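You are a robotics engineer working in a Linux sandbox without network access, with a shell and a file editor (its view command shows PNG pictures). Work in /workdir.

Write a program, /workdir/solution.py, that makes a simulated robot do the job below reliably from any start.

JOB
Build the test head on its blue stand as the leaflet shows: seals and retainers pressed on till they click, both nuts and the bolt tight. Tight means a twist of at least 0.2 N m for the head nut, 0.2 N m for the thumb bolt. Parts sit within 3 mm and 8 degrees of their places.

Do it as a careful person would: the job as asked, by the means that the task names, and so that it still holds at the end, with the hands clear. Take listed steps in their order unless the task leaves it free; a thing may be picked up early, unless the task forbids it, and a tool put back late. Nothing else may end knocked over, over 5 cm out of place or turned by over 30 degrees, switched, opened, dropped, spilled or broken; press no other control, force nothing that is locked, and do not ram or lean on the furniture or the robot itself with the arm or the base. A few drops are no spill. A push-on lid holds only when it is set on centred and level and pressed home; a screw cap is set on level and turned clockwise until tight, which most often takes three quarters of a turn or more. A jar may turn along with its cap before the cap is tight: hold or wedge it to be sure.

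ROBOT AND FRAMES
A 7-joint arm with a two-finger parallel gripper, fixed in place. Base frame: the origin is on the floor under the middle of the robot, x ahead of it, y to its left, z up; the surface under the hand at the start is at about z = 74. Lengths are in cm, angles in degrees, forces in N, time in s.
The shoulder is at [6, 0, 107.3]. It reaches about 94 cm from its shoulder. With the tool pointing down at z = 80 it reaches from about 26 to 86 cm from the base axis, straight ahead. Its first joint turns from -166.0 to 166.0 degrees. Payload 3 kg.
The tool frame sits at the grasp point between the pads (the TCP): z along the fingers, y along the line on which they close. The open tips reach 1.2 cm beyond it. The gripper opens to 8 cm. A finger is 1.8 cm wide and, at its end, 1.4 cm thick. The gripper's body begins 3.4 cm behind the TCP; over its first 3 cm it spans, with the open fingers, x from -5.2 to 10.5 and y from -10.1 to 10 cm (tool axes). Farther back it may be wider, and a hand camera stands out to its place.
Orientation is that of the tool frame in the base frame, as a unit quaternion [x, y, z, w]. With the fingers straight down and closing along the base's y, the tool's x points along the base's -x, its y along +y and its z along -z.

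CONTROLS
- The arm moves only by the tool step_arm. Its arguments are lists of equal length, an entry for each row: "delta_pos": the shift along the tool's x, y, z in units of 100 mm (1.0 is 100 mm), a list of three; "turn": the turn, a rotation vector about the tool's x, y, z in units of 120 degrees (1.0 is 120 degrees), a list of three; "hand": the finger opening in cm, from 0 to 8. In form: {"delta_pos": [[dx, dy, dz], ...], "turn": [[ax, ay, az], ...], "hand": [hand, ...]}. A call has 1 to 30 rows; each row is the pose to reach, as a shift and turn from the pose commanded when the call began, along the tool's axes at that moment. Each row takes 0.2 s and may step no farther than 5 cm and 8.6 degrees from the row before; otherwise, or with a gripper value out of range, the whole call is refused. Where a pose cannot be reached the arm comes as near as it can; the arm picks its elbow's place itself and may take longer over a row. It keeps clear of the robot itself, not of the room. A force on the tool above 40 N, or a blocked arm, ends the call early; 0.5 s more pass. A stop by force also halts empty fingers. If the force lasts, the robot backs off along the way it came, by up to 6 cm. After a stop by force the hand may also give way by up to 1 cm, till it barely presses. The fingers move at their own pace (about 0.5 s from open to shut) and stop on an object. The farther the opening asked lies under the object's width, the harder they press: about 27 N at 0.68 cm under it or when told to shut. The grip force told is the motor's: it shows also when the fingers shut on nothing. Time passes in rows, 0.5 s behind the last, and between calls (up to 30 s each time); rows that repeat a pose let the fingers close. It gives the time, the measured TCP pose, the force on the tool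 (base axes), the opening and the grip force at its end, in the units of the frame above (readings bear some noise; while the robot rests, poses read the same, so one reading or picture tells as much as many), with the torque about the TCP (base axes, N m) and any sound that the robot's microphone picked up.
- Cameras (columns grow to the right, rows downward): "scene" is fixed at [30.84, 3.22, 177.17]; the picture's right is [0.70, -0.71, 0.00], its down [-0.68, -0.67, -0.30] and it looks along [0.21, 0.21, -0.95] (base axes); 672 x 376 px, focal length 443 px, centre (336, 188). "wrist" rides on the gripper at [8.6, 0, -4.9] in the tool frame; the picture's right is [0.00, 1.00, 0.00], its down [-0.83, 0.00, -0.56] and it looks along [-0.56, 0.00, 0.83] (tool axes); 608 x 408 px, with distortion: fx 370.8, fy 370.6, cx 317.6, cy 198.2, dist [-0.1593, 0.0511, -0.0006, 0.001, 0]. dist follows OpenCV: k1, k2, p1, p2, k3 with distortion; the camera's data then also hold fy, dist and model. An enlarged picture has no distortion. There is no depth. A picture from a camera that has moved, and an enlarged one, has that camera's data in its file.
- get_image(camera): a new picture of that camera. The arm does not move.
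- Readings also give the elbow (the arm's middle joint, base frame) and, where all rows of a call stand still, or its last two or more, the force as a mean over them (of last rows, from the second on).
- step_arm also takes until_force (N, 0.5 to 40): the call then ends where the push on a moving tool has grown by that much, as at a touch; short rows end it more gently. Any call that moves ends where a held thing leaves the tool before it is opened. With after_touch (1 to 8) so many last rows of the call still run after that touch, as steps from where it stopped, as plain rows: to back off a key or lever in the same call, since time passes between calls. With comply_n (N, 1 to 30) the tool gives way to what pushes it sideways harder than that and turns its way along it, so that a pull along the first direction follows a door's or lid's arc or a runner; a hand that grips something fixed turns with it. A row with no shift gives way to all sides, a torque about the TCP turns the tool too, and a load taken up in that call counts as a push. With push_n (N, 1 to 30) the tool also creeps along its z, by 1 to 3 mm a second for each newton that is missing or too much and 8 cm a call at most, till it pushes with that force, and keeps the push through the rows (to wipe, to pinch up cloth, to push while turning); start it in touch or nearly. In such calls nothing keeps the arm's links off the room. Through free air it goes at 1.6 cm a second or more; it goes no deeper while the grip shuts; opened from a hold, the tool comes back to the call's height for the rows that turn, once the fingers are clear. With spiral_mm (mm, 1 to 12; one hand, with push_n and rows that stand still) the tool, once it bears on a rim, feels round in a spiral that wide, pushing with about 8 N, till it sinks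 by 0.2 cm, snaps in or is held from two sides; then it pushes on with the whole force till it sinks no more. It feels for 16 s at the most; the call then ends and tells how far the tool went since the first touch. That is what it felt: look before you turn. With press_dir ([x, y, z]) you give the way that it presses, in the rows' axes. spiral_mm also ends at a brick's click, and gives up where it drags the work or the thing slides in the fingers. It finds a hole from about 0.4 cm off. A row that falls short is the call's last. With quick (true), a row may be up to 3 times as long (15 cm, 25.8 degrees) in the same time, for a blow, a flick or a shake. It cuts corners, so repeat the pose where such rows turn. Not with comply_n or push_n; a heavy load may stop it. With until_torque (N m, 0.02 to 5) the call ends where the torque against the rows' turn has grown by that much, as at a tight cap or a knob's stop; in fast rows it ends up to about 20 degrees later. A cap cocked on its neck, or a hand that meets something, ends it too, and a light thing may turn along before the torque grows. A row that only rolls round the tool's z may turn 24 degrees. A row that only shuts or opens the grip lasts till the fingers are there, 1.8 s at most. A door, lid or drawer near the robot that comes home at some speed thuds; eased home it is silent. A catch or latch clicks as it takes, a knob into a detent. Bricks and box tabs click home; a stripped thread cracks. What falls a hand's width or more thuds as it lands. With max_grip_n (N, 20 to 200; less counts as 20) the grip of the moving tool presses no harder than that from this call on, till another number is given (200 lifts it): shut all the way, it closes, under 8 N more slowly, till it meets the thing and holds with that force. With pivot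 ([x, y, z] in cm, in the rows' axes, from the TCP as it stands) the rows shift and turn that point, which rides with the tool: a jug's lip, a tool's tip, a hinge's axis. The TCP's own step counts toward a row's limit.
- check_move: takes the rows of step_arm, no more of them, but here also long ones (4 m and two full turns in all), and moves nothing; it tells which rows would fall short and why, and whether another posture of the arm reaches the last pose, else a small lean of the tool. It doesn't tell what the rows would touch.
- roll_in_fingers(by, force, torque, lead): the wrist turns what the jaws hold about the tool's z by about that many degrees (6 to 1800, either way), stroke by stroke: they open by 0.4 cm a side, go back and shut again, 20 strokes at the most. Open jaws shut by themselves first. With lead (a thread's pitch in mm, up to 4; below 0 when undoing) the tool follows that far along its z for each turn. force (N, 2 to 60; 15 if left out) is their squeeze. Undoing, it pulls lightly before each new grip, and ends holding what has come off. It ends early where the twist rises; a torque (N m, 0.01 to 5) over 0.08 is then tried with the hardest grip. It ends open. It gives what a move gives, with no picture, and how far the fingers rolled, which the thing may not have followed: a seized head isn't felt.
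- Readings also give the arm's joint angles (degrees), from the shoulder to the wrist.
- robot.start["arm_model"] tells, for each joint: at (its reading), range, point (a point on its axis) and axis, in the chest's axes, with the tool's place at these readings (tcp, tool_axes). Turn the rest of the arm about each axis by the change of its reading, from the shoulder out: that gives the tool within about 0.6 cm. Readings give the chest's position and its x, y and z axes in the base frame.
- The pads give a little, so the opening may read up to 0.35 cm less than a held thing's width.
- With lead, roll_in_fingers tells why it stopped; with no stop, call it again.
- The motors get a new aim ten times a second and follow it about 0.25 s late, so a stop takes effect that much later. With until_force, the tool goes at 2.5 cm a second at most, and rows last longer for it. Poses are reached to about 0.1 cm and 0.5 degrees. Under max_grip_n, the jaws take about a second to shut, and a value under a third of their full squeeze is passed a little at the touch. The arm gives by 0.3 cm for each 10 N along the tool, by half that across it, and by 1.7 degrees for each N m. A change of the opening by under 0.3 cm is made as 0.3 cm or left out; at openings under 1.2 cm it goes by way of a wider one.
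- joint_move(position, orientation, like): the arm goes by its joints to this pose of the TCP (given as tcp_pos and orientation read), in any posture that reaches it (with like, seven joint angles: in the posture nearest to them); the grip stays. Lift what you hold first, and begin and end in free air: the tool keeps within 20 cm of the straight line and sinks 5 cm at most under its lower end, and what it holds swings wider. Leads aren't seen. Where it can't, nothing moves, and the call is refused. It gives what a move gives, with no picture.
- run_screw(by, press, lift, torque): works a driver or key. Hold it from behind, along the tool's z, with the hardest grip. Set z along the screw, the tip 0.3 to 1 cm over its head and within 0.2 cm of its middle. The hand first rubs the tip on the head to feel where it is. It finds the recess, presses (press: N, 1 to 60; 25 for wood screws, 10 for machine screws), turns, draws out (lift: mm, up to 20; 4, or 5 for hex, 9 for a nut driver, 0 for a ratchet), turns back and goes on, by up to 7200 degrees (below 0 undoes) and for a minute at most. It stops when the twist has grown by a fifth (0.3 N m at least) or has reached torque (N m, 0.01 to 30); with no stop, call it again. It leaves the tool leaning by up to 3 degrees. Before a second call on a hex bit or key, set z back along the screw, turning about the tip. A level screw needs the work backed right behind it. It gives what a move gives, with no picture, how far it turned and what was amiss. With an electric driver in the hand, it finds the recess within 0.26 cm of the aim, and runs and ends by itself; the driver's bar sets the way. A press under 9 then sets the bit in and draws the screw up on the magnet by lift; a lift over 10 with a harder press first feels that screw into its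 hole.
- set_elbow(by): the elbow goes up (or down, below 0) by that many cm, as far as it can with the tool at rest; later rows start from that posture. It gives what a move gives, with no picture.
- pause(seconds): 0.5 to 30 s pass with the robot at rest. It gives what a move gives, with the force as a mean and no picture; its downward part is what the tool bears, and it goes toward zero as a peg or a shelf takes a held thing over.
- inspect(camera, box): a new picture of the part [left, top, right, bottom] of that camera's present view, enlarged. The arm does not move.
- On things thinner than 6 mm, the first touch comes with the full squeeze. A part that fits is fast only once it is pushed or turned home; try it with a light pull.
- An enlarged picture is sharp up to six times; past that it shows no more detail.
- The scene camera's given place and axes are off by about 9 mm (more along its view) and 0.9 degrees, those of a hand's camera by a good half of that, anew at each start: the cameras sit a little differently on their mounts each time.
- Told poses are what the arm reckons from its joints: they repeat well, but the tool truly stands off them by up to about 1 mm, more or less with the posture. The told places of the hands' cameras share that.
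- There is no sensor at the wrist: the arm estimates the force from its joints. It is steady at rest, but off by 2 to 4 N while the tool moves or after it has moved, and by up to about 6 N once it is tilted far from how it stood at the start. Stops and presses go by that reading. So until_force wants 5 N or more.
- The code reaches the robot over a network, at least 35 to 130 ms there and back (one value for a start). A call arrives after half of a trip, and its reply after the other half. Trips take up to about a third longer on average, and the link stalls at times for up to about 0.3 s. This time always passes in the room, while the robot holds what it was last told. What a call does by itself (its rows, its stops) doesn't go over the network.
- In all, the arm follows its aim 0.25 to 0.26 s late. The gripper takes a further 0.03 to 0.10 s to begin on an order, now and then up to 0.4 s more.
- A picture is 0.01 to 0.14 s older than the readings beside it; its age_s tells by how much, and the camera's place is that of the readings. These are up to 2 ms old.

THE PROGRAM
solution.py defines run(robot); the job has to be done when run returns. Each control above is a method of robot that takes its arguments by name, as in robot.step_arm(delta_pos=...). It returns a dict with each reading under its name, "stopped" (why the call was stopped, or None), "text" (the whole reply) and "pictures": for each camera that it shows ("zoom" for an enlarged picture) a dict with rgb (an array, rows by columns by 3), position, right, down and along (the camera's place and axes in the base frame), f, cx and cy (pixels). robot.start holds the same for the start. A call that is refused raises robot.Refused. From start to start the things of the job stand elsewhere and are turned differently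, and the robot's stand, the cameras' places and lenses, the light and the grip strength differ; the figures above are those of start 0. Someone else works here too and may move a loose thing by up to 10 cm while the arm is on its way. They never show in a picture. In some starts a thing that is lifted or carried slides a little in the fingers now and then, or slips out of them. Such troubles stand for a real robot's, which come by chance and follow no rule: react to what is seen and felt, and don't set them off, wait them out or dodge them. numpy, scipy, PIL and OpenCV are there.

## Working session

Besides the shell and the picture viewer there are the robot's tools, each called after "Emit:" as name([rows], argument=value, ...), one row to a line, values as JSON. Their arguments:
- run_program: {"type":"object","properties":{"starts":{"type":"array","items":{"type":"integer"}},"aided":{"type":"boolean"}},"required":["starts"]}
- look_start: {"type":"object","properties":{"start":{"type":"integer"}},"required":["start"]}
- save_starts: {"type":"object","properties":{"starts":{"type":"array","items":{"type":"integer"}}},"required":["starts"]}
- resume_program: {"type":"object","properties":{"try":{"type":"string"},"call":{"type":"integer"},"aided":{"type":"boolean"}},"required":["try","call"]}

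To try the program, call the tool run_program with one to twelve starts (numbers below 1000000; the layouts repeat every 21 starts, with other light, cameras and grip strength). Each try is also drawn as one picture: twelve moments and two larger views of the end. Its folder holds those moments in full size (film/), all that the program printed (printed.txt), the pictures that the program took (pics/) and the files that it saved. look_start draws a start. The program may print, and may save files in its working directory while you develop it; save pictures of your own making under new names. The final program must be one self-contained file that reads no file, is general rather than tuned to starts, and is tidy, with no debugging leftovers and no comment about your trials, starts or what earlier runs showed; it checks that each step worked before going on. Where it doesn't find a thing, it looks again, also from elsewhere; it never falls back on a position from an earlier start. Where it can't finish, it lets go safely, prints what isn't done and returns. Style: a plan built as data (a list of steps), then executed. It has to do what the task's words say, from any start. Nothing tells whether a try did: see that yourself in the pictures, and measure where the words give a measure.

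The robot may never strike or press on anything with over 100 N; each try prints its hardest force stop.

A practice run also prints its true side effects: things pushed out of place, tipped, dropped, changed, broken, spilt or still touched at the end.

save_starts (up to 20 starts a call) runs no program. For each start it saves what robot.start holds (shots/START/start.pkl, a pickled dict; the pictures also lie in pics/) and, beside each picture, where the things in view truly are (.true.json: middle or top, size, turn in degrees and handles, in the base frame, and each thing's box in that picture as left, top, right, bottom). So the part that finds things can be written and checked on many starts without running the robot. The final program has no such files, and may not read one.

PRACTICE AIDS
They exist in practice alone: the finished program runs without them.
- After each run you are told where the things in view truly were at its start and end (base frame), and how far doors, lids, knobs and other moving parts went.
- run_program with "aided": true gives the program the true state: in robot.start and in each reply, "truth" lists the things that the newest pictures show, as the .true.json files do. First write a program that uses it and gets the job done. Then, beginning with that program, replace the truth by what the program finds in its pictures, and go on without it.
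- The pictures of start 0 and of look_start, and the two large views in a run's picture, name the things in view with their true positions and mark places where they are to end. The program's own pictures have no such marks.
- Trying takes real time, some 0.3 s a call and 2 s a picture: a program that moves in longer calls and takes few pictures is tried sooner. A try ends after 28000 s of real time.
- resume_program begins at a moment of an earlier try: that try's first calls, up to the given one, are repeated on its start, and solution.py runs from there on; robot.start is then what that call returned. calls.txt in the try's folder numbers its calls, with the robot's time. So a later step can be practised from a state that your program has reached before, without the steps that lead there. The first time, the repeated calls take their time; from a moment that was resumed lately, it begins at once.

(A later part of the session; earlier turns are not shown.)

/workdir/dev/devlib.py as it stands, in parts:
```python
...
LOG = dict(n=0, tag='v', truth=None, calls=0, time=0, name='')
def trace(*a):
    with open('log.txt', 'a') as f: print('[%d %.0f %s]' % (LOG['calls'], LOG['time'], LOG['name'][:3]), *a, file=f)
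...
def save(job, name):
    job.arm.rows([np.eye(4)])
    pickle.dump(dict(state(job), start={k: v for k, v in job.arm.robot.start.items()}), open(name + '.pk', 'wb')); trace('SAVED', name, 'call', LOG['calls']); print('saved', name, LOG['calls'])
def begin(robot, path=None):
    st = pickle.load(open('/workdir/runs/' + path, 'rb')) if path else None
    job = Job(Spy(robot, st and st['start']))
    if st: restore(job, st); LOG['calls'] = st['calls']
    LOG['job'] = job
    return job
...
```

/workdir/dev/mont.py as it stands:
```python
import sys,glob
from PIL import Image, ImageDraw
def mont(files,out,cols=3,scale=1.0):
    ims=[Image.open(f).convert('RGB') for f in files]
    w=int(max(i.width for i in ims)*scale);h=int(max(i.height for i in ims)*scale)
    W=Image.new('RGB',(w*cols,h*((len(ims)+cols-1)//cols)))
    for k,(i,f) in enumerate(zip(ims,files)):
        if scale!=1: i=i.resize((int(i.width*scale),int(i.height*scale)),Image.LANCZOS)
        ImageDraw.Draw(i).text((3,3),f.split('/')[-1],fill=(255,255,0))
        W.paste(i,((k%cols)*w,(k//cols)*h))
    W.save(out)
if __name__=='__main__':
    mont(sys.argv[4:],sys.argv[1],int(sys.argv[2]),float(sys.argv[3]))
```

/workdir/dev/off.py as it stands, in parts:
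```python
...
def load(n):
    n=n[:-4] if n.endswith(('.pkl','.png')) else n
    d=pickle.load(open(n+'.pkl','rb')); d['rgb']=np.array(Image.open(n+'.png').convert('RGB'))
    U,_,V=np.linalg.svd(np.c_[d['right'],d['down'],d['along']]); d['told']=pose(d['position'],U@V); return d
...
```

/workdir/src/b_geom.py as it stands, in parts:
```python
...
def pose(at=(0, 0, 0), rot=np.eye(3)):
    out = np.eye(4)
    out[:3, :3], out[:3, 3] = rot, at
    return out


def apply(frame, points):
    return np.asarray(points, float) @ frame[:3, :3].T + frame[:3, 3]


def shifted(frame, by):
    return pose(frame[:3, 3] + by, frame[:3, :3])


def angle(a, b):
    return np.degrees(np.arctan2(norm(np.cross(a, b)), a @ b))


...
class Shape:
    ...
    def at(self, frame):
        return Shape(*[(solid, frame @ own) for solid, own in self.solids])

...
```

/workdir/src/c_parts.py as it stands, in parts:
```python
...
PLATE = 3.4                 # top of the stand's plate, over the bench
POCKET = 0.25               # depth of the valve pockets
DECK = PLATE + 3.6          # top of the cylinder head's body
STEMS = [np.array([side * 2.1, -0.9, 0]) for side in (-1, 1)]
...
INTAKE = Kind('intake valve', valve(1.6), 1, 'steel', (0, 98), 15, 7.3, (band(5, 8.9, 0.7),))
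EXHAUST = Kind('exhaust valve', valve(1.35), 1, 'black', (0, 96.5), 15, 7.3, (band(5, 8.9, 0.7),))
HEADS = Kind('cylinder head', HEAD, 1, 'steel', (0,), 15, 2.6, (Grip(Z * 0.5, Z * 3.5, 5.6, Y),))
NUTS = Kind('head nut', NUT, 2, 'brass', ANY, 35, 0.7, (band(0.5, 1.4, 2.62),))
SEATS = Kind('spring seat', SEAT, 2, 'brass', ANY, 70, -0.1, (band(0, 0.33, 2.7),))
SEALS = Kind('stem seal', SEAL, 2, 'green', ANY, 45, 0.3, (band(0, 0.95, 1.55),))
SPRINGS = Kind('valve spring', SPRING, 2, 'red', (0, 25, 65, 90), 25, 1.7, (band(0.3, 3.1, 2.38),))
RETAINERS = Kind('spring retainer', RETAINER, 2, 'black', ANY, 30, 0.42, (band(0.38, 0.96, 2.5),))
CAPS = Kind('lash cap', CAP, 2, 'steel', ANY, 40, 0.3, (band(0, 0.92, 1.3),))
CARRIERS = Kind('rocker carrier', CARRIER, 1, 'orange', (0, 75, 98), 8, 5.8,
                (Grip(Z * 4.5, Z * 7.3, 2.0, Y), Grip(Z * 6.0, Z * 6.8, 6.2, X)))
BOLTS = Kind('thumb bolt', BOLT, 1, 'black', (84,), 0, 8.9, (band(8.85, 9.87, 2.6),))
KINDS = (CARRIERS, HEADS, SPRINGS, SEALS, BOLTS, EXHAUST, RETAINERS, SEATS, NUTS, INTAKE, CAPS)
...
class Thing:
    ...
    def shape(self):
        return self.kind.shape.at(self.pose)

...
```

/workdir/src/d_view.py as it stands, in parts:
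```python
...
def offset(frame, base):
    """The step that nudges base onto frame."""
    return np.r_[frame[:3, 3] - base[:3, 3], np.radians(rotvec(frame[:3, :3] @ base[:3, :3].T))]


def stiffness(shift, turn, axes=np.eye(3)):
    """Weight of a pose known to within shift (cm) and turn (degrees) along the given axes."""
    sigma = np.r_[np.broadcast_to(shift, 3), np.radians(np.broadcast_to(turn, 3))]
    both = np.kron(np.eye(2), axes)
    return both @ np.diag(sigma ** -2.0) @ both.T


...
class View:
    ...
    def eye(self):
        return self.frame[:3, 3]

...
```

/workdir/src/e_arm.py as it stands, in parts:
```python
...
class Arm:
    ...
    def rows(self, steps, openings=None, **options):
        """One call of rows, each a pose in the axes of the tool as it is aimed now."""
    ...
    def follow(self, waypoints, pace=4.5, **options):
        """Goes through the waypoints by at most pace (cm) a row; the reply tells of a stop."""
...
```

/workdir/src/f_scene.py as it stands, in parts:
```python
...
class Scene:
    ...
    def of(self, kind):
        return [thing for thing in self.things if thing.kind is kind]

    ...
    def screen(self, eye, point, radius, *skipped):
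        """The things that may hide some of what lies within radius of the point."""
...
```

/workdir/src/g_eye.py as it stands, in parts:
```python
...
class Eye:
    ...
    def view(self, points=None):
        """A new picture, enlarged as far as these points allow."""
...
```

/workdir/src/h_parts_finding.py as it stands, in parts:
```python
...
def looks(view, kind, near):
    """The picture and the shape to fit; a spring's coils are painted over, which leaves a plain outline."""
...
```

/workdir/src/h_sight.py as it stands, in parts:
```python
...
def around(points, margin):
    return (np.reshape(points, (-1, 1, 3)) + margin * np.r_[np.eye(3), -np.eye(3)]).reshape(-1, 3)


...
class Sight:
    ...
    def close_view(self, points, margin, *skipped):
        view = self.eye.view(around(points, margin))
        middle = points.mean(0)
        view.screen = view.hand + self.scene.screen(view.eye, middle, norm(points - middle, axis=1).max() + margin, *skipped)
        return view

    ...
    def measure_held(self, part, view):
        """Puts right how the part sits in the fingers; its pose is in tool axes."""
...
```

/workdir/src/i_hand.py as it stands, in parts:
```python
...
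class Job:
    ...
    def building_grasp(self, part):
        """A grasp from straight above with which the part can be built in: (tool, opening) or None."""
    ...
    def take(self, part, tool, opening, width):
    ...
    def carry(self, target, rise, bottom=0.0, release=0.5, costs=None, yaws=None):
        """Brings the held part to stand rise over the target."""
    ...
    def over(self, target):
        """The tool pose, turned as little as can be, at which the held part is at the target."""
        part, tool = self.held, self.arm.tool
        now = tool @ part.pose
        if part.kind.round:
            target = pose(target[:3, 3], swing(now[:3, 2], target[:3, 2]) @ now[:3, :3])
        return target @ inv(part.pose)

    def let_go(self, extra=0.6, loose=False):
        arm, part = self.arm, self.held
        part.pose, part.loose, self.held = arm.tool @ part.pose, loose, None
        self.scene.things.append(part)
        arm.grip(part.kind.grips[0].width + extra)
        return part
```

```bash
cd /workdir; cat src/h_sight.py src/i_hand.py; cat dev/devlib.py dev/x4.py dev/build.sh
```

```text
# ---------------------------------------------------------------- finding the fixtures

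def standing(at, yaw):
    return pose((at[0], at[1], BENCH), spin(Z * yaw))


def on_bench(shift=3.0, turn=10.0):
    """The hold of a thing that stands level: it may only slide and turn."""
    return stiffness((shift, shift, 0.02), (0.1, 0.1, turn))


def find_blue(view, shape, areas, yaws):
    """The best fit of a blue fixture among the blue patches of a picture."""
    best = Fit(np.eye(4))
    for level in (0.15, 0.4, 0.65):
        blue = (view.tone[..., 2] - view.tone[..., 0] > level).astype(np.uint8)
        for contour in cv2.findContours(blue, cv2.RETR_EXTERNAL, cv2.CHAIN_APPROX_SIMPLE)[0]:
            middle, sides, turn = cv2.minAreaRect(view.on_level(contour[:, 0], BENCH + 1)[:, :2].astype(np.float32))
            if areas[0] < sides[0] * sides[1] < areas[1] and norm(middle) < 110:
                guesses = [standing(middle, yaw) for yaw in yaws(middle, turn + 90 * (sides[0] < sides[1]))]
                for found in view.seek(shape, guesses, 4, 0.35, level=True)[:1]:
                    fit = view.fit(shape, found.pose, stiffness((3, 3, 0.5), (0.5, 0.5, 10)), reach=0.6)
                    middle_seen = view.holds(view.project(fit.pose[:3, 3]), 40)
                    best = fit if middle_seen and fit.score > best.score else best
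    return best


def around(points, margin):
    return (np.reshape(points, (-1, 1, 3)) + margin * np.r_[np.eye(3), -np.eye(3)]).reshape(-1, 3)


SEARCHES = (('orange', 2, [CARRIERS]), ('steel', 25, [HEADS]), ('red', 1.2, [SPRINGS]), ('green', 0.5, [SEALS]),
            ('black', 1, [RETAINERS, EXHAUST, BOLTS]), ('brass', 0.8, [SEATS, NUTS]), ('steel', 0.3, [CAPS, INTAKE]))


class Sight:
    """Finds the fixtures and the parts."""

    def __init__(self, arm, scene, mover):
        self.arm, self.scene, self.mover, self.eye = arm, scene, mover, Eye(arm, scene)

    def look_from(self, camera, yaw, tilt):
        self.mover.go(pose(camera, upright(yaw, tilt) @ MOUNT[:3, :3]) @ inv(MOUNT))
        return self.eye.view()

    def find_stand(self):
        def facing_robot(middle, yaw):
            return [yaw + 180 * (abs(wrap(yaw + 90 - heading(middle))) > 90) + more for more in range(-9, 10, 3)]

        first = heading(self.arm.tool[:3, 3])
        for more in (0, -35, 35, -70, 70, -105, 105, -140, 140):
            yaw = np.clip(wrap(first + more), -150, 150)
            view = self.look_from(spin(Z * yaw) @ (50, 0, BENCH + 52), yaw, 18)
            fit = find_blue(view, STAND, (150, 380), facing_robot)
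            trace('stand', fit.score, fit.pose[:3, 3], heading(fit.pose[:3, 0]))
            if fit.score > 0.55:
                at = standing(fit.pose[:3, 3], heading(fit.pose[:3, 0]))
                self.scene.stand = self.scene.add(Kind('stand', STAND), at, loose=False)
                return
        raise Trouble('the stand is not to be seen')

    def find_leaflet(self, view):
        guesses = [self.scene.stand.pose @ pose(Y * 22, spin(Z * yaw)) for yaw in np.arange(-24, 25, 1.5)]
        fits = [view.fit(LEAFLET, view.seek(LEAFLET, [found.pose], 3, 0.3, level=True)[0].pose, on_bench(), reach=1)
                for x in (-10, 0, 10) for found in view.seek(LEAFLET, [shifted(g, g[:3, 0] * x) for g in guesses],
                                                             9, 0.6, level=True)[:2]]
        return max(fits, key=lambda fit: fit.score)

    def set_up(self):
        scene, eye = self.scene, self.eye
        self.find_stand()
        stand = scene.stand
        yaw = heading(stand.pose[:3, 1])
        wide = self.look_from(apply(stand.pose, (0, -6, 52)), yaw, 0)
        fit = self.find_leaflet(wide)
        trace('leaflet', fit.score, fit.pose[:3, 3], heading(fit.pose[:3, 0]))
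        scene.leaflet = scene.add(Kind('leaflet', LEAFLET), fit.pose, loose=False)
        views = []
        for turn, tilt, distance in ((0, 22, 27), (-85, 0, 27), (0, -8, 30), (85, 0, 27), (160, 0, 27), (90, 25, 26)):
            self.mover.go(eye.aim(apply(stand.pose, Z * 3), yaw + turn, tilt, distance, 0.1))
            views.append(eye.view(stand.skin))
        result = eye.calibrate(views, stand)
        trace('calibration', result.cost, len(result.fun), eye.correction[:3, 3], rotvec(eye.correction[:3, :3]), stand.pose[:3, 3], rotvec(stand.pose[:3, :3]))
        fit = self.find_leaflet(eye.place(wide))
        scene.leaflet.pose = fit.pose
        trace('leaflet', fit.score, fit.pose[:3, 3], heading(fit.pose[:3, 0]))
        rows, columns = np.indices(wide.tone.shape[:2])[:, ::4, ::4]
        near = norm(wide.on_level(np.stack([columns, rows], -1), BENCH) - stand.pose[:3, 3], axis=2) < 20
        scene.hue = np.median(-np.diff(wide.tone[::4, ::4][near & (wide.tone[::4, ::4, 0] > wide.tone[::4, ::4, 2])]), 0)
        self.find_board()

    def look_at(self, point, distance=38):
        """A whole picture from above the point, or as nearly above it as the arm reaches."""
        for tilt in (26, 18, 10, 0, -10, -20):
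            tool = self.eye.aim(point, heading(point), tilt, distance, 0.12)
            if self.arm.chain.solve([tool])[1][0] > 3 and Obstacles(self.scene).clearance(BODY + fingers(OPEN), tool) > 2:
                self.mover.go(tool, opening=OPEN)
                return self.eye.view()
        return None

    def find_board(self):
        scene = self.scene
        for place in ((28, 0, 0), (-28, 0, 0), (45, 5, 0), (0, 0, 0)):
            view = self.look_at(apply(scene.stand.pose, place), 44)
            if view:
                fit = find_blue(view, BOARD, (400, 900), lambda _, yaw: [yaw + a + b for a in (0, 90, 180, 270) for b in (-3, 0, 3)])
                fit = view.fit(BOARD, standing(fit.pose[:3, 3], heading(fit.pose[:3, 0])), on_bench(), reach=0.6)
                trace('board', fit.score, fit.pose[:3, 3], heading(fit.pose[:3, 0]))
                if fit.score > 0.45:
                    scene.board = scene.add(Kind('kitting board', BOARD), fit.pose, loose=False)
                    return
        raise Trouble('the kitting board is not to be seen')

    def known(self, view):
        """The mask of what the fingers and the known things take up in a picture."""
        mask = view.covered(view.hand.skin(), 0.3)
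        for thing in self.scene.things:
            skin = apply(thing.pose, BOARD_PEGS.skin()) if thing is self.scene.board else thing.skin
            mask |= view.covered(skin, 0.9 if thing is self.scene.leaflet else 0.35)
        return mask

    def close_view(self, points, margin, *skipped):
        view = self.eye.view(around(points, margin))
        middle = points.mean(0)
        view.screen = view.hand + self.scene.screen(view.eye, middle, norm(points - middle, axis=1).max() + margin, *skipped)
        return view

    def tell(self, view, point, kinds):
        """What part, of one of these kinds, is seen at the point; or None."""
        found, close = [], None
        for kind in kinds:
            if kind.size > 4:
                view.screen = view.hand + self.scene.screen(view.eye, point, kind.size)
                rough = identify(self.scene, view, kind, point)
                trace('   rough', kind.name, '%.2f' % rough.score)
                if rough.score < 0.38:
                    continue
                part = Thing(kind, rough.pose)
                fit = identify(self.scene, self.close_view(part.skin, 1), kind, part.middle)
            else:
                close = close or self.close_view(point[None], 2.6)
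                fit = identify(self.scene, close, kind, point)
            found.append(Thing(kind, fit.pose, score=fit.score))
            trace('  ', kind.name, point[:2], '%.2f' % fit.score, 'lean %.0f' % found[-1].lean)
            if fit.score > 0.68:
                break
        best = max(found, key=lambda part: part.score, default=None)
        return best if best and best.score > (0.45 if best.kind.size > 4 else 0.5) else None

    def scan(self, view):
        """Adds the parts that a whole picture shows and that are not known yet."""
        scene = self.scene
        unknown = strange(view, scene) & ~self.known(view)
        for colour, area, kinds in SEARCHES:
            tried = []
            while True:
                points = [point for point in patches(view, unknown & colours(view)[colour], area)
                          if all(norm(point - other) > 1 for other in tried)]
                if not points or len(tried) > 7:
                    break
                tried.append(points[0])
                part = self.tell(view, points[0], kinds)
                if part and all(norm(part.middle - other.middle) > 1 for other in scene.things):
                    scene.things.append(part)
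                    unknown &= ~view.covered(part.skin, 0.4)

    def survey(self):
        for x, y in ((30, -6), (38, 14), (2, 12), (-30, 10), (-30, -8), (0, -8)):
            view = self.look_at(apply(self.scene.stand.pose, (x, y, 0)))
            trace('view', x, y, view is not None)
            if view:
                self.scan(view)

    def measure(self, part, radius=0.8):
        """Looks at a resting part from where the hand is, and puts its pose right."""
        view = self.close_view(part.skin, radius, part)
        fit = fit_resting(self.scene, view, part.kind, [part.pose], radius)
        trace('measure', part.kind.name, '%.2f' % fit.score, fit.pose[:3, 3] - part.pose[:3, 3], 'lean %.1f' % angle(fit.pose[:3, 2], Z))
        if fit.score < 0.42:
            raise Lost(part)
        part.pose = fit.pose

    def measure_held(self, part, view):
        """Puts right how the part sits in the fingers; its pose is in tool axes."""
        expected = view.tool @ part.pose
        view, shape = looks(view, part.kind, expected[:3, 3])
        found = view.seek(shape, [expected], 0.35, 0.03)[0]
        hold = stiffness((0.2, 0.08, 0.12), (1, 2.5, 2), view.tool[:3, :3])
        fit = view.fit(shape, found.pose, hold, expected, reach=0.08)
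        step = offset(inv(view.tool) @ fit.pose, part.pose)
        trace('held', part.kind.name, '%.2f' % fit.score, step[:3], np.degrees(step[3:]))
        part.pose = inv(view.tool) @ fit.pose
        return fit


# ---------------------------------------------------------------- taking and setting down

class Job:
    def __init__(self, robot):
        self.arm, self.scene = Arm(robot), Scene()
        self.mover = Mover(self.arm, self.scene)
        self.sight = Sight(self.arm, self.scene, self.mover)
        self.held = None    # the part in the fingers, with its pose in tool axes

    def ranked(self, tools, costs=0.0):
        """Those of the tool poses that the arm reaches, each with a cost; the easiest first."""
        joints, room = self.arm.chain.solve(tools)
        costs = costs + abs(joints[:, 6]) / 150 + np.maximum(0, 15 - room) / 15
        return [(costs[i], i) for i in np.argsort(costs) if room[i] >= 1]

    def best_of(self, tools, hands, obstacles, way, costs=0.0):
        """The best of the tool poses, by reach and by clearance along the way (tool axes) to it; or None."""
        best = (np.inf, None, None)
        above = self.arm.chain.solve([tool @ way for tool in tools])[1]
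        for cost, i in self.ranked(tools, costs):
            if cost > best[0]:
                break
            for extra, (opening, hand) in enumerate(hands if above[i] >= 0 else []):
                free = obstacles.along(hand, [tools[i], tools[i] @ way], 0.08)
                total = cost + 0.5 * extra + 4 * max(0, 0.45 - free)
                if free >= 0.08 and total < best[0]:
                    best = (total, i, opening)
        return best[1:] if best[1] is not None else None

    def hands(self, width):
        return [(gap, BODY + fingers(gap)) for gap in (width + 1.0, width + 0.45)]

    def building_grasp(self, part):
        """A grasp from straight above with which the part can be built in: (tool, opening) or None."""
        kind, grip = part.kind, part.kind.grips[0]
        at = apply(part.pose, Z * (kind.tips + TIP) + (grip.a[0], grip.a[1], 0))
        yaws = np.arange(0, 360, 10) if kind.round else heading(part.pose[:3, 0]) + np.array([0, 180])
        tools = [pose(at, upright(yaw)) for yaw in yaws]
        found = self.best_of(tools, self.hands(grip.width), Obstacles(self.scene, part), pose(-Z * 5))
        return found and (tools[found[0]], found[1])

    def take(self, part, tool, opening, width):
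        arm, scene = self.arm, self.scene
        self.mover.go(tool @ pose(-Z * 5), opening=opening)
        before = part.pose
        self.sight.measure(part)
        tool = shifted(tool, part.pose[:3, 3] - before[:3, 3]) if part.kind.round else part.pose @ inv(before) @ tool
        arm.follow([tool @ pose(-Z * 1.5)], 2)
        reply = arm.follow([tool], 0.5, until_force=8)
        trace('at grasp', offset(arm.tool, tool)[:3], arm.force)
        reply = arm.grip(max(0, width - 1.0))
        trace('gripped', arm.gap, reply['grasp_force'], arm.force)
        scene.things.remove(part)
        part.pose = inv(arm.tool) @ part.pose
        self.held = part
        arm.follow([shifted(arm.tool, Z * 1), shifted(arm.tool, Z * 3)], 1)
        trace('lifted', arm.gap, arm.force)

    def carry(self, target, rise, bottom=0.0, release=0.5, costs=None, yaws=None):
        """Brings the held part to stand rise over the target."""
        part, scene = self.held, self.scene
        width = part.kind.grips[0].width
        yaws = np.arange(0, 360, 10) if part.kind.round else [0] if yaws is None else yaws
        tools = [target @ pose(Z * bottom, spin(Z * yaw)) @ inv(part.pose) for yaw in yaws]
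        hands = [(width + release, BODY + fingers(width + release))]
        found = self.best_of(tools, hands, Obstacles(scene), pose(part.pose[:3, 2] * (rise - bottom)))
        if not found:
            raise Trouble('no room for the hand')
        tool = tools[found[0]]
        trace('carry yaw', wrap(heading(tool[:3, 1]) - 90 - heading(scene.stand.pose[:3, 1])), 'free %.2f' % Obstacles(scene).clearance(hands[0][1], tool))
        self.mover.go(shifted(tool, Z * (rise - bottom)), part)

    def over(self, target):
        """The tool pose, turned as little as can be, at which the held part is at the target."""
        part, tool = self.held, self.arm.tool
        now = tool @ part.pose
        if part.kind.round:
            target = pose(target[:3, 3], swing(now[:3, 2], target[:3, 2]) @ now[:3, :3])
        return target @ inv(part.pose)

    def let_go(self, extra=0.6, loose=False):
        arm, part = self.arm, self.held
        part.pose, part.loose, self.held = arm.tool @ part.pose, loose, None
        self.scene.things.append(part)
        arm.grip(part.kind.grips[0].width + extra)
        return part

import pickle, time, os, json
from PIL import Image
np.set_printoptions(precision=2, suppress=True, linewidth=200)
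LOG = dict(n=0, tag='v', truth=None, calls=0, time=0, name='')
def trace(*a):
    with open('log.txt', 'a') as f: print('[%d %.0f %s]' % (LOG['calls'], LOG['time'], LOG['name'][:3]), *a, file=f)
class Spy:
    """saves every picture with its camera data"""
    def __init__(s, robot, start=None): s._r = robot; s.start = {**(start or {}), **{k: v for k, v in robot.start.items() if not (start and k == 'pictures')}}; s.Refused = robot.Refused; s.last = s.start
    def __getattr__(s, name):
        f = getattr(s._r, name)
        def call(**kw):
            LOG['calls'] += 1
            r = f(**kw)
            if 'tcp_pos' in r:
                s.last = r; LOG['time'] = r['time']
                extra = {k: v for k, v in r.items() if v and k not in ('text', 'time', 'tcp_pos', 'orientation', 'wrist_force', 'moment', 'finger_gap', 'grasp_force', 'joint angles', 'elbow', 'chest position', 'chest axes', 'pictures', 'truth') and not k.startswith('joints allow')}
                lines = [l for l in r['text'].split('\n') if l.split(':')[0] not in r]
                if extra or lines: trace('   >>', name, extra, lines)
            if name == 'inspect':
                p = r['pictures']['zoom']; nm = '%03d_%s' % (LOG['n'], LOG['tag']); LOG['n'] += 1; LOG['truth'] = r.get('truth'); LOG['name'] = nm
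                Image.fromarray(p['rgb']).save(nm + '.png', compress_level=1)
                d = {k: v for k, v in p.items() if k != 'rgb'}; d.update(truth=r.get('truth'), name=nm, gap=s.last['finger_gap'], box=kw['box'], q=s.last['joint angles'])
                if 'job' in LOG: d['state'] = state(LOG['job'])
                pickle.dump(d, open(nm + '.pkl', 'wb'))
            return r
        return call
def state(job):
    return dict(C=job.sight.eye.correction, hue=job.scene.hue, things=[(t.kind.name, t.pose, t.loose, t.score) for t in job.scene.things], calls=LOG['calls'], n=LOG['n'],
                held=(job.held.kind.name, job.held.pose) if job.held else None, opening=job.arm.opening, area=job.scene.area)
def restore(job, st):
    kinds = {k.name: k for k in KINDS}; kinds.update({'stand': Kind('stand', STAND), 'leaflet': Kind('leaflet', LEAFLET), 'kitting board': Kind('kitting board', BOARD)})
    sc = job.scene; sc.things[:] = [Thing(kinds[n], p, l, s) for n, p, l, s in st['things']]; sc.hue = st['hue']; job.sight.eye.correction = st['C']; sc.area = st['area']
    for t in sc.things:
        if t.kind.name in ('stand', 'leaflet', 'kitting board'): setattr(sc, t.kind.name.split()[-1], t)
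    job.held = Thing(kinds[st['held'][0]], st['held'][1]) if st['held'] else None; job.arm.opening = st['opening']
def save(job, name):
    job.arm.rows([np.eye(4)])
    pickle.dump(dict(state(job), start={k: v for k, v in job.arm.robot.start.items()}), open(name + '.pk', 'wb')); trace('SAVED', name, 'call', LOG['calls']); print('saved', name, LOG['calls'])
def begin(robot, path=None):
    st = pickle.load(open('/workdir/runs/' + path, 'rb')) if path else None
    job = Job(Spy(robot, st and st['start']))
    if st: restore(job, st); LOG['calls'] = st['calls']
    LOG['job'] = job
    return job
def truth_of(job, name):
    S = job.scene.stand.pose
    return [(np.round(apply(inv(S), t['centre']), 2).tolist(), t['tilt']) for t in LOG['truth'] or [] if name in t['name'] and 'centre' in t and norm(apply(inv(S), t['centre'])[:2]) < 9]
def fetch(job, kind):
    LOG['tag'] = kind.name.replace(' ', '_')
    parts = sorted([p for p in job.scene.of(kind) if p.loose], key=lambda p: p.lean + norm(p.pose[:2, 3]) / 10)
    for part in parts:
        g = job.building_grasp(part)
        if g: break
    job.take(part, *g, kind.grips[0].width); return part
def look_both(job, base):
    part, sight = job.held, job.sight
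    skin = apply(job.arm.tool @ part.pose, part.kind.shape.skin())
    v = sight.eye.view(np.r_[base.skin, skin]); v.screen = v.hand + part.kind.shape.at(v.tool @ part.pose) + job.scene.screen(v.eye, base.middle, 10, base, job.scene.stand)
    fit = v.fit(base.kind.shape, base.pose, stiffness(0.1, 0.15), reach=0.15); e = offset(fit.pose, base.pose)
    trace('base %.2f' % fit.score, e[:3], np.degrees(e[3:]))
    v = sight.eye.view(around(skin, .4)); sight.measure_held(part, v)
    return fit.pose
def run(robot):
    job = begin(robot); arm, scene, sight = job.arm, job.scene, job.sight
    LOG['tag'] = 'setup'; sight.set_up(); LOG['tag'] = 'survey'; sight.survey()
    print({k.name: len(scene.of(k)) for k in KINDS if len(scene.of(k)) != k.count}); save(job, 'surveyed')
    for kind, at in zip((INTAKE, EXHAUST), STEMS):
        fetch(job, kind)
        local = pose(at + Z * (PLATE - POCKET))
        job.carry(scene.stand.pose @ local, 1.5)
        target = look_both(job, scene.stand) @ local
        arm.follow([job.over(shifted(target, Z * .8))], 1)
        goal = job.over(shifted(target, -Z * .5)); arm.follow([goal], .15, until_force=6)
        trace('down', apply(inv(target), (arm.tool @ job.held.pose)[:3, 3]), arm.force)
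        part = job.let_go(); arm.follow([shifted(arm.tool, Z * 4)], 2)
        v = sight.close_view(part.skin, .5, part, scene.stand); fit = v.fit(kind.shape, part.pose, stiffness(.3, 1), reach=.2)
        trace('stands %.2f' % fit.score, apply(inv(target), fit.pose[:3, 3]), truth_of(job, 'valve'), [t['foot_top_z'] for t in LOG['truth'] if 'ke valve' in t['name'] or 'st valve' in t['name']]); part.pose = fit.pose
    save(job, 'valves')
#!/bin/bash
# build.sh [extra files]: concatenates the sources into solution.py
cd /workdir; cat src/*.py "$@" > solution.py; python3 -c "import solution"
```

```bash
cd /workdir; ls runs/013_start2 | grep -v -E '^0[0-5][0-9]_' | head -50; ls runs/013_start2/film; cat runs/013_start2/calls.txt | tail -32; cat dev/off.py; python3 dev/mont.py /tmp/m.png 3 0.8 runs/013_start2/059*.png runs/013_start2/060*.png runs/013_start2/063*.png runs/013_start2/064*.png runs/013_start2/065*.png runs/013_start2/066*.png
```

```text
060_intake_valve.pkl
060_intake_valve.png
061_intake_valve.pkl
061_intake_valve.png
062_intake_valve.pkl
062_intake_valve.png
063_exhaust_valve.pkl
063_exhaust_valve.png
064_exhaust_valve.pkl
064_exhaust_valve.png
065_exhaust_valve.pkl
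065_exhaust_valve.png
066_exhaust_valve.pkl
066_exhaust_valve.png
calls.txt
film
film.png
log.txt
pics
printed.txt
solution.py
surveyed.pk
valves.pk
00_0s.png
01_13s.png
02_29s.png
03_48s.png
04_59s.png
05_72s.png
06_77s.png
07_88s.png
08_99s.png
09_112s.png
10_129s.png
11_136s.png
79 97.2 s inspect
80 98.3 s inspect
81 99.5 s step_arm
82 103.3 s step_arm
83 103.4 s inspect
84 104.5 s step_arm
85 105.7 s step_arm
86 106.6 s step_arm
87 108.2 s step_arm
88 110.8 s step_arm
89 110.9 s inspect
90 111.1 s inspect
91 111.9 s step_arm
92 114.3 s step_arm
93 115.3 s step_arm
94 116.4 s step_arm
95 116.5 s inspect
96 119.2 s step_arm
97 119.2 s inspect
98 120.3 s step_arm
99 121.8 s step_arm
100 122.8 s step_arm
101 124.4 s step_arm
102 128.8 s step_arm
103 128.9 s inspect
104 129.1 s inspect
105 129.9 s step_arm
106 132.3 s step_arm
107 133.6 s step_arm
108 134.8 s step_arm
109 134.8 s inspect
110 135.7 s step_arm
import sys, glob, pickle, time
from PIL import Image
for f in sorted(glob.glob('/workdir/src/*.py')): exec(compile(open(f).read(),f,'exec'))
np.set_printoptions(precision=3,suppress=True,linewidth=170)
def load(n):
    n=n[:-4] if n.endswith(('.pkl','.png')) else n
    d=pickle.load(open(n+'.pkl','rb')); d['rgb']=np.array(Image.open(n+'.png').convert('RGB'))
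    U,_,V=np.linalg.svd(np.c_[d['right'],d['down'],d['along']]); d['told']=pose(d['position'],U@V); return d
def draw(v,shape,T,up=2,im=None,col=(255,0,255),spacing=3):
    if im is None: im=cv2.resize(v.rgb,None,fx=up,fy=up,interpolation=cv2.INTER_CUBIC)
    _,px,_=v.outline(shape,T,spacing)
    for u,w in ((px+.5)*up-.5).round().astype(int): im[w:w+1,u:u+1]=col; im[max(0,w-1):w+1,max(0,u-1):u+1]=col
    return im
def sheet(ims,out='/tmp/a.png',cols=2,scale=1):
    h=max(i.shape[0] for i in ims); w=max(i.shape[1] for i in ims)
    W=np.zeros((h*((len(ims)+cols-1)//cols),w*cols,3),np.uint8)
    for k,i in enumerate(ims): W[k//cols*h:k//cols*h+i.shape[0],k%cols*w:k%cols*w+i.shape[1]]=i
    if scale!=1: W=cv2.resize(W,None,fx=scale,fy=scale,interpolation=cv2.INTER_AREA)
    Image.fromarray(W).save(out)
def rect(v,T,ex,ey,xr,yr,ppc=50,grid=1.):
    xs=np.arange(xr[0],xr[1],1/ppc); ys=np.arange(yr[1],yr[0],-1/ppc)
    P=apply(T,xs[None,:,None]*np.array(ex)+ys[:,None,None]*np.array(ey))
    im=cv2.remap(v.rgb,v.project(P).astype(np.float32),None,cv2.INTER_CUBIC); ov=im.copy()
    for x in np.arange(np.ceil(xr[0]/grid)*grid,xr[1],grid):
        u=int(round((x-xr[0])*ppc)); cv2.line(ov,(u,0),(u,im.shape[0]),(255,0,255),1); cv2.putText(im,f'{x:.3g}',(u+2,10),0,.35,(255,255,0))
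    for y in np.arange(np.ceil(yr[0]/grid)*grid,yr[1],grid):
        w=int(round((yr[1]-y)*ppc)); cv2.line(ov,(0,w),(im.shape[1],w),(255,0,255),1); cv2.putText(im,f'{y:.3g}',(2,w-2),0,.35,(255,255,0))
    return cv2.addWeighted(im,.75,ov,.25,0)
def triang(ds,pxs,C=np.eye(4)):
    A=np.zeros((3,3));b=np.zeros(3);rs=[]
    for d,p in zip(ds,pxs):
        F=d['told']@C; r=unit(F[:3,:3]@[(p[0]+.5-d['cx'])/d['f'],(p[1]+.5-d['cy'])/d['f'],1]); M=np.eye(3)-np.outer(r,r); A+=M; b+=M@F[:3,3]
    return np.linalg.solve(A,b)
def bundle(make,par,free,ds,T0,C,fitC=False,reach=(.3,.15,.08,.05,.04),sig=(.03,.03),hold=None,verbose=True,psig=.3,screen=None,seek=0):
    """shape parameters, common pose, camera correction and per-view errors"""
    par=dict(par); T=T0.copy(); E=[np.eye(4) for d in ds]; C=C.copy(); par0=dict(par); Tp=T0.copy()
    hold=stiffness(1,(0.01,0.01,5)) if hold is None else hold
    vs=[mkview(d) for d in ds]
    if seek:
        for i,(d,v) in enumerate(zip(ds,vs)):
            v.frame=d['told']@C
            E[i]=pose(v.seek(make(par),[T],seek,seek/15)[0].pose[:3,3]-T[:3,3])
    for rc in reach:
        sh=make(par); n=len(free)+12+6*len(ds); obs=[]
        alts=[make({**par,k:par[k]+1e-3}) for k in free]
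        from scipy.spatial import cKDTree
        for i,(d,v) in enumerate(zip(ds,vs)):
            v.frame=d['told']@C
            if screen: v.screen=screen(d,C)
            Ti=nudged(T,offset(E[i],np.eye(4)))
            P,px,nm=v.outline(sh,Ti,4)
            if len(P)<5: continue
            span=max(3,rc/v.pixel_size(T[:3,3])); wh,w=v.crossings(px,nm,int(span)+1)
            S=v.slopes(P,px,nm,T[:3,3]); J=np.zeros((len(P),n)); step=4*v.pixel_size(Ti[:3,3])
            for k,al in enumerate(alts):
                Q=np.concatenate([apply(o,s.edges(apply(inv(o),v.eye),step)[0]) for s,o in al.at(Ti).solids])
                dist,idx=cKDTree(Q).query(P); J[:,k]=np.where(dist<.01,((Q[idx]-P)*S[:,:3]).sum(1)/1e-3,0)
            m=len(free); J[:,m:m+6]=S; J[:,m+12+6*i:m+18+6*i]=S
            Sc=v.slopes(P,px,nm,v.eye); R=v.frame[:3,:3]
            J[:,m+6:m+9]=-Sc[:,:3]@R; J[:,m+9:m+12]=-Sc[:,3:]@R
            obs.append((J,wh,w,span))
        m=len(free); H0=np.zeros((n,n)); a=np.zeros(n)
        H0[:m,:m]=np.eye(m)/psig**2; a[:m]=[par[k]-par0[k] for k in free]
        H0[m:m+6,m:m+6]=hold; a[m:m+6]=offset(T,Tp)
        H0[m+6:m+12,m+6:m+12]=stiffness(1,1) if fitC else stiffness(1e-5,1e-5)
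        for i in range(len(ds)):
            s=slice(m+12+6*i,m+18+6*i); H0[s,s]=stiffness(*sig); a[s]=offset(E[i],np.eye(4))
        x=np.zeros(n)
        for t in np.linspace(0,1,8):
            H=H0.copy(); g=-H0@a; sc=[]
            for J,wh,w,span in obs:
                bl=(span/2)**(1-t)*max(.9,span/5)**t
                r=w*np.exp(-.5*((wh-(J@x)[:,None])/bl)**2); sc.append(r.max(1).mean()); r/=r.sum(1,keepdims=True)+.15
                H+=(J.T*r.sum(1))@J*.3; g+=J.T@(r*wh).sum(1)*.3
            x=np.linalg.solve(H,g)
        for k,kk in enumerate(free): par[kk]+=x[k]
        T=nudged(T,x[m:m+6]); C=C@nudged(np.eye(4),x[m+6:m+12])
        E=[nudged(E[i],x[m+12+6*i:m+18+6*i]) for i in range(len(ds))]
    sd=np.sqrt(np.diag(inv(H)))
    if verbose:
        print({k:f'{par[k]:.3f}~{s:.3f}' for k,s in zip(free,sd)}); print('T',T[:3,3],rotvec(T[:3,:3]),'C',C[:3,3],rotvec(C[:3,:3]),sd[m:m+12]); print('score',np.array(sc))
        print('E',np.array([e[:3,3] for e in E]).T)
    for d,v in zip(ds,vs): v.frame=d['told']@C
    return par,T,C,[(v,nudged(T,offset(e,np.eye(4)))) for v,e in zip(vs,E)]
def hexa(r,z0,z1,turn=0): 
    a=np.radians(turn+np.arange(6)*60); return Hull([(r*np.cos(t),r*np.sin(t),z) for t in a for z in (z0,z1)])

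def mkview(d,C=np.eye(4)):
    tool=d['told']@inv(MOUNT); hand=fingers(d['gap']).at(tool)
    return View(d['rgb'],d['f'],np.array([d['cx'],d['cy']])-.5,d['told']@C,tool,hand,hand)
NAMES={'bright_intake_valve':INTAKE,'black_exhaust_valve':EXHAUST,'cylinder_head':HEADS,'head_nut':NUTS,'spring_seat':SEATS,'stem_seal':SEALS,'valve_spring':SPRINGS,'spring_retainer':RETAINERS,'lash_cap':CAPS,'rocker_carrier':CARRIERS,'thumb_bolt':BOLTS}
def crop(v,shape,T,size=300,skin=None):
    c=v.project(apply(T,shape.skin())); lo=np.maximum(0,c.min(0)-15).astype(int); hi=np.minimum(v.size,c.max(0)+15).astype(int)
    if (hi<=lo).any(): return np.zeros((10,10,3),np.uint8)
    up=min(size/(hi-lo)); im=draw(v,shape,T,up,spacing=4)
    return im[int(lo[1]*up):int(hi[1]*up),int(lo[0]*up):int(hi[0]*up)].copy()
def label(im,t): cv2.putText(im,t,(2,12),0,.42,(255,255,0)); return im
```

View /tmp/m.png

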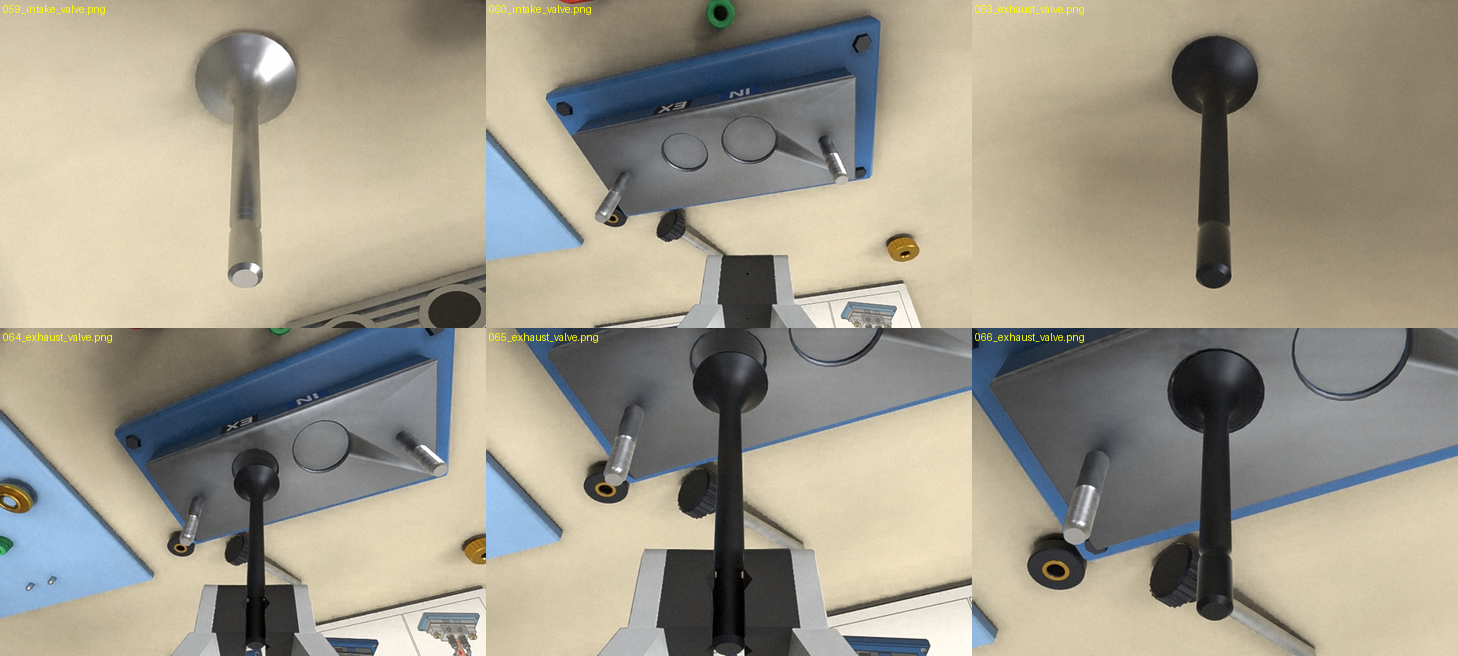

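View /workdir/start0/pics/000_scene.png

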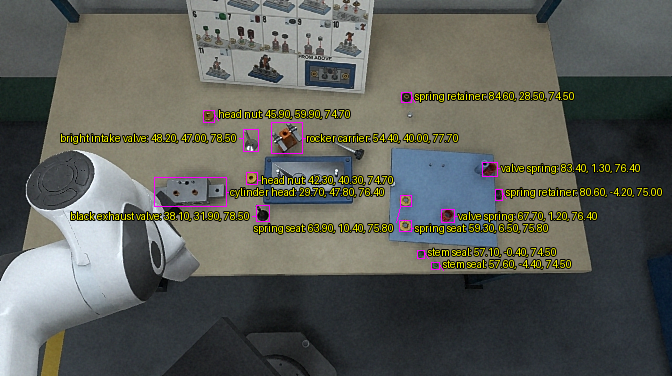

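```bash
cd /workdir; cat runs/013_start2/printed.txt | head -60; python3 dev/mont.py /tmp/m.png 2 1 runs/013_start2/film/08* runs/013_start2/film/09* runs/013_start2/film/11*
```

```text
{'valve spring': 1, 'spring seat': 1}
saved surveyed 81
saved valves 110
```

View /workdir/runs/013_start2/film.png

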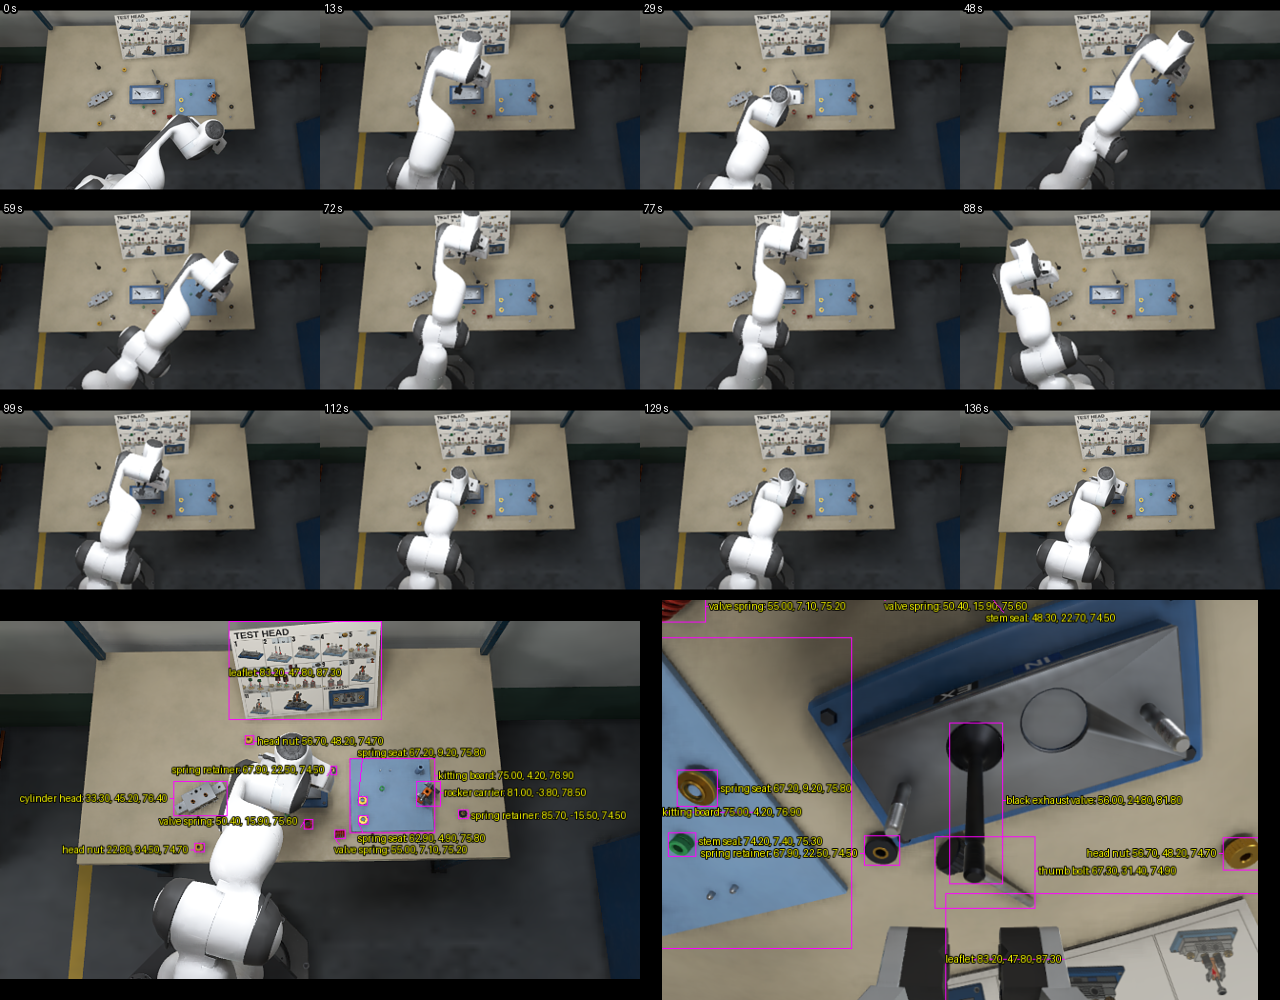

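```bash
cd /workdir; sed -i 's/^POCKET = 0.25 /POCKET = 0.1  /' src/c_parts.py
cat > dev/mech.py <<'E'
def fetch(job, kind, pick=None):
    LOG['tag'] = kind.name.replace(' ', '_')
    parts = sorted([p for p in job.scene.of(kind) if p.loose], key=lambda p: p.lean + norm(p.pose[:2, 3]) / 10)
    for part in parts:
        g = job.building_grasp(part)
        if g: break
    job.take(part, *g, kind.grips[0].width); assert job.arm.gap > .3; return part
def look_both(job, base):
    part, sight = job.held, job.sight
    skin = apply(job.arm.tool @ part.pose, part.kind.shape.skin())
    v = sight.eye.view(np.r_[base.skin, skin]); v.screen = v.hand + part.kind.shape.at(v.tool @ part.pose) + job.scene.screen(v.eye, base.middle, 10, base, job.scene.stand)
    fit = v.fit(base.kind.shape, base.pose, stiffness(0.1, 0.15), reach=0.15); e = offset(fit.pose, base.pose)
    trace('base %.2f' % fit.score, e[:3], np.degrees(e[3:]))
    v = sight.eye.view(around(skin, .4)); sight.measure_held(part, v)
    return fit.pose
def rel(job, target): return apply(inv(target), (job.arm.tool @ job.held.pose)[:3, 3])
def afterlook(job, part, target, up=4):
    arm, sight = job.arm, job.sight
    arm.follow([shifted(arm.tool, Z * up)], 2)
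    v = sight.close_view(part.skin, .5, part, job.scene.stand); vv, sh = looks(v, part.kind, part.middle)
    fit = vv.fit(sh, part.pose, stiffness(.3, 1), reach=.2)
    trace('stands %.2f' % fit.score, apply(inv(target), fit.pose[:3, 3]), 'lean %.1f' % angle(fit.pose[:3, 2], Z), [(t['name'], t.get('foot_top_z'), t.get('tilt')) for t in LOG['truth'] or [] if NAMES.get(t['name']) is part.kind]); part.pose = fit.pose
NAMES={'bright intake valve':INTAKE,'black exhaust valve':EXHAUST,'cylinder head':HEADS,'head nut':NUTS,'spring seat':SEATS,'stem seal':SEALS,'valve spring':SPRINGS,'spring retainer':RETAINERS,'lash cap':CAPS,'rocker carrier':CARRIERS,'thumb bolt':BOLTS}
def weigh(job):
    r = job.arm.rows([np.eye(4)] * 3); trace('mean', r.get('mean force'), job.arm.moment)
E
cat > dev/x5.py <<'E'
def run(robot):
    job = begin(robot, '013_start2/valves.pk'); arm, scene, sight = job.arm, job.scene, job.sight
    old = pickle.load(open('/workdir/runs/013_start2/surveyed.pk', 'rb'))
    v = scene.of(INTAKE)[0]; v.pose = [p for n, p, l, s in old['things'] if n == 'intake valve'][0]; v.loose = True
    fetch(job, INTAKE)
    local = pose(STEMS[0] + Z * (PLATE - POCKET))
    job.carry(scene.stand.pose @ local, 1.5)
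    target = look_both(job, scene.stand) @ local
    arm.follow([job.over(shifted(target, Z * .8))], 1)
    arm.follow([job.over(shifted(target, -Z * .3))], .15, until_force=6)
    trace('down', rel(job, target), arm.force)
    afterlook(job, job.let_go(), target)
    save(job, 'valves')
    HEADS.tips = 2.8
    fetch(job, HEADS); weigh(job)
    local = pose(Z * PLATE)
    job.carry(scene.stand.pose @ local, 10.2, 3)
    target = look_both(job, scene.stand) @ local
    arm.follow([job.over(shifted(target, Z * 9.3))], 1); sight.eye.view(); weigh(job)
    save(job, 'headover')
    arm.follow([job.over(shifted(target, Z * 5))], .2, until_force=7); trace('down', rel(job, target), arm.force); sight.eye.view()
    arm.follow([job.over(shifted(target, Z * 0))], .2, until_force=7); trace('down', rel(job, target), arm.force); sight.eye.view()
    part = job.let_go(); part.pose = target; afterlook(job, part, target)
    save(job, 'head')
E
dev/build.sh dev/devlib.py dev/mech.py dev/x5.py
```

```text
(no output)
```

Emit:
resume_program(try="013_start2", call=110, aided=true)

```text
start 2: the program crashed; ended at 145 s after 7 calls; force stops 0; side effects: none; picture: runs/014_start2/film.png
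truly, at the start (base frame, cm): bright intake valve middle [30.9, 31.6, 78.5], turned -138.0 degrees; black exhaust valve middle [46.5, 61.1, 78.5], turned 112.0 degrees; cylinder head middle [33.3, 45.2, 76.4], turned -17.0 degrees; spring seat middle [62.9, 4.9, 75.8], turned -45.0 degrees; valve spring middle [55.0, 7.1, 75.2], turned 51.0 degrees; lash cap middle [80.5, -19.1, 74.5], turned -86.0 degrees; spring seat middle [67.2, 9.2, 75.8], turned -45.0 degrees; valve spring middle [50.4, 15.9, 75.6], turned 33.0 degrees; lash cap middle [69.9, -11.9, 74.5], turned -81.0 degrees; rocker carrier middle [81.0, -3.8, 78.5], turned 8.0 degrees; spring retainer middle [85.7, -15.5, 74.5], turned 73.0 degrees; head nut middle [22.8, 34.5, 74.7], turned -49.0 degrees; stem seal middle [74.2, 7.4, 75.3], turned 136.0 degrees; spring retainer middle [67.9, 22.5, 74.5], turned -29.0 degrees; head nut middle [56.7, 48.2, 74.7], turned 53.0 degrees; thumb bolt middle [67.3, 31.4, 74.9], turned -1.0 degrees
truly, at the end (base frame, cm): bright intake valve middle [34.2, 31.0, 75.0], turned -66.0 degrees; black exhaust valve middle [56.0, 24.8, 81.8], turned 74.0 degrees; cylinder head middle [33.3, 45.2, 76.4], turned -17.0 degrees; spring seat middle [62.9, 4.9, 75.8], turned -45.0 degrees; valve spring middle [55.0, 7.1, 75.2], turned 51.0 degrees; spring seat middle [67.2, 9.2, 75.8], turned -45.0 degrees; valve spring middle [50.4, 15.9, 75.6], turned 33.0 degrees; rocker carrier middle [81.0, -3.8, 78.5], turned 8.0 degrees; stem seal middle [48.3, 22.7, 74.5], turned 13.0 degrees; spring retainer middle [85.7, -15.5, 74.5], turned 73.0 degrees; head nut middle [22.8, 34.5, 74.7], turned -49.0 degrees; spring retainer middle [67.9, 22.5, 74.5], turned -29.0 degrees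; head nut middle [56.7, 48.2, 74.7], turned 53.0 degrees; thumb bolt middle [67.3, 31.4, 74.9], turned -1.0 degrees; leaflet middle [83.2, 47.8, 87.3], turned -41.0 degrees; kitting board middle [75.0, 4.2, 76.9], turned -45.0 degrees
Traceback (most recent call last):
  File "solution.py", line 1401, in run
    job.carry(scene.stand.pose @ local, 1.5)
    ~~~~~~~~~^^^^^^^^^^^^^^^^^^^^^^^^^^^^^^^
  File "solution.py", line 1305, in carry
    self.mover.go(shifted(tool, Z * (rise - bottom)), part)
    ~~~~~~~~~~~~~^^^^^^^^^^^^^^^^^^^^^^^^^^^^^^^^^^^^^^^^^^
  File "solution.py", line 845, in go
    raise Trouble(f'the hand did not get through ({stopped})')
<run_path>.Trouble: the hand did not get through (stopped in row 7: the held thing left the tool; the commanded pose is now the measured one)
```

```bash
cd /workdir; cat runs/014_start2/log.txt; tail -8 runs/014_start2/calls.txt; python3 dev/mont.py /tmp/m.png 2 0.8 runs/014_start2/0*.png runs/014_start2/film/1[01]*
```

```text
[112 138 000] measure intake valve 0.57 [-0.13  0.21 -0.02] lean 0.2
[114 141 000] at grasp [ 0.03 -0.07 -0.02] [ 1.2 -1.   1.6]
[115 142 000]    >> step_arm {'mean force': [0.69, -1.22, 1.01]} []
[115 142 000] gripped 0.61 30.8 [ 0.5 -1.2  0.7]
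[116 143 000] lifted 0.61 [ 0.   0.3 -2.1]
[116 143 000] carry yaw -12.225646514641028 free 1.23
[117 145 000]    >> step_arm {'stopped': 'stopped in row 7: the held thing left the tool; the commanded pose is now the measured one', 'stopped in row 7': 'the held thing left the tool; the commanded pose is now the measured one'} []
110 135.7 s step_arm
111 138.2 s step_arm
112 138.3 s inspect
113 139.4 s step_arm
114 140.8 s step_arm
115 141.8 s step_arm
116 143.3 s step_arm
117 145.2 s step_arm
```

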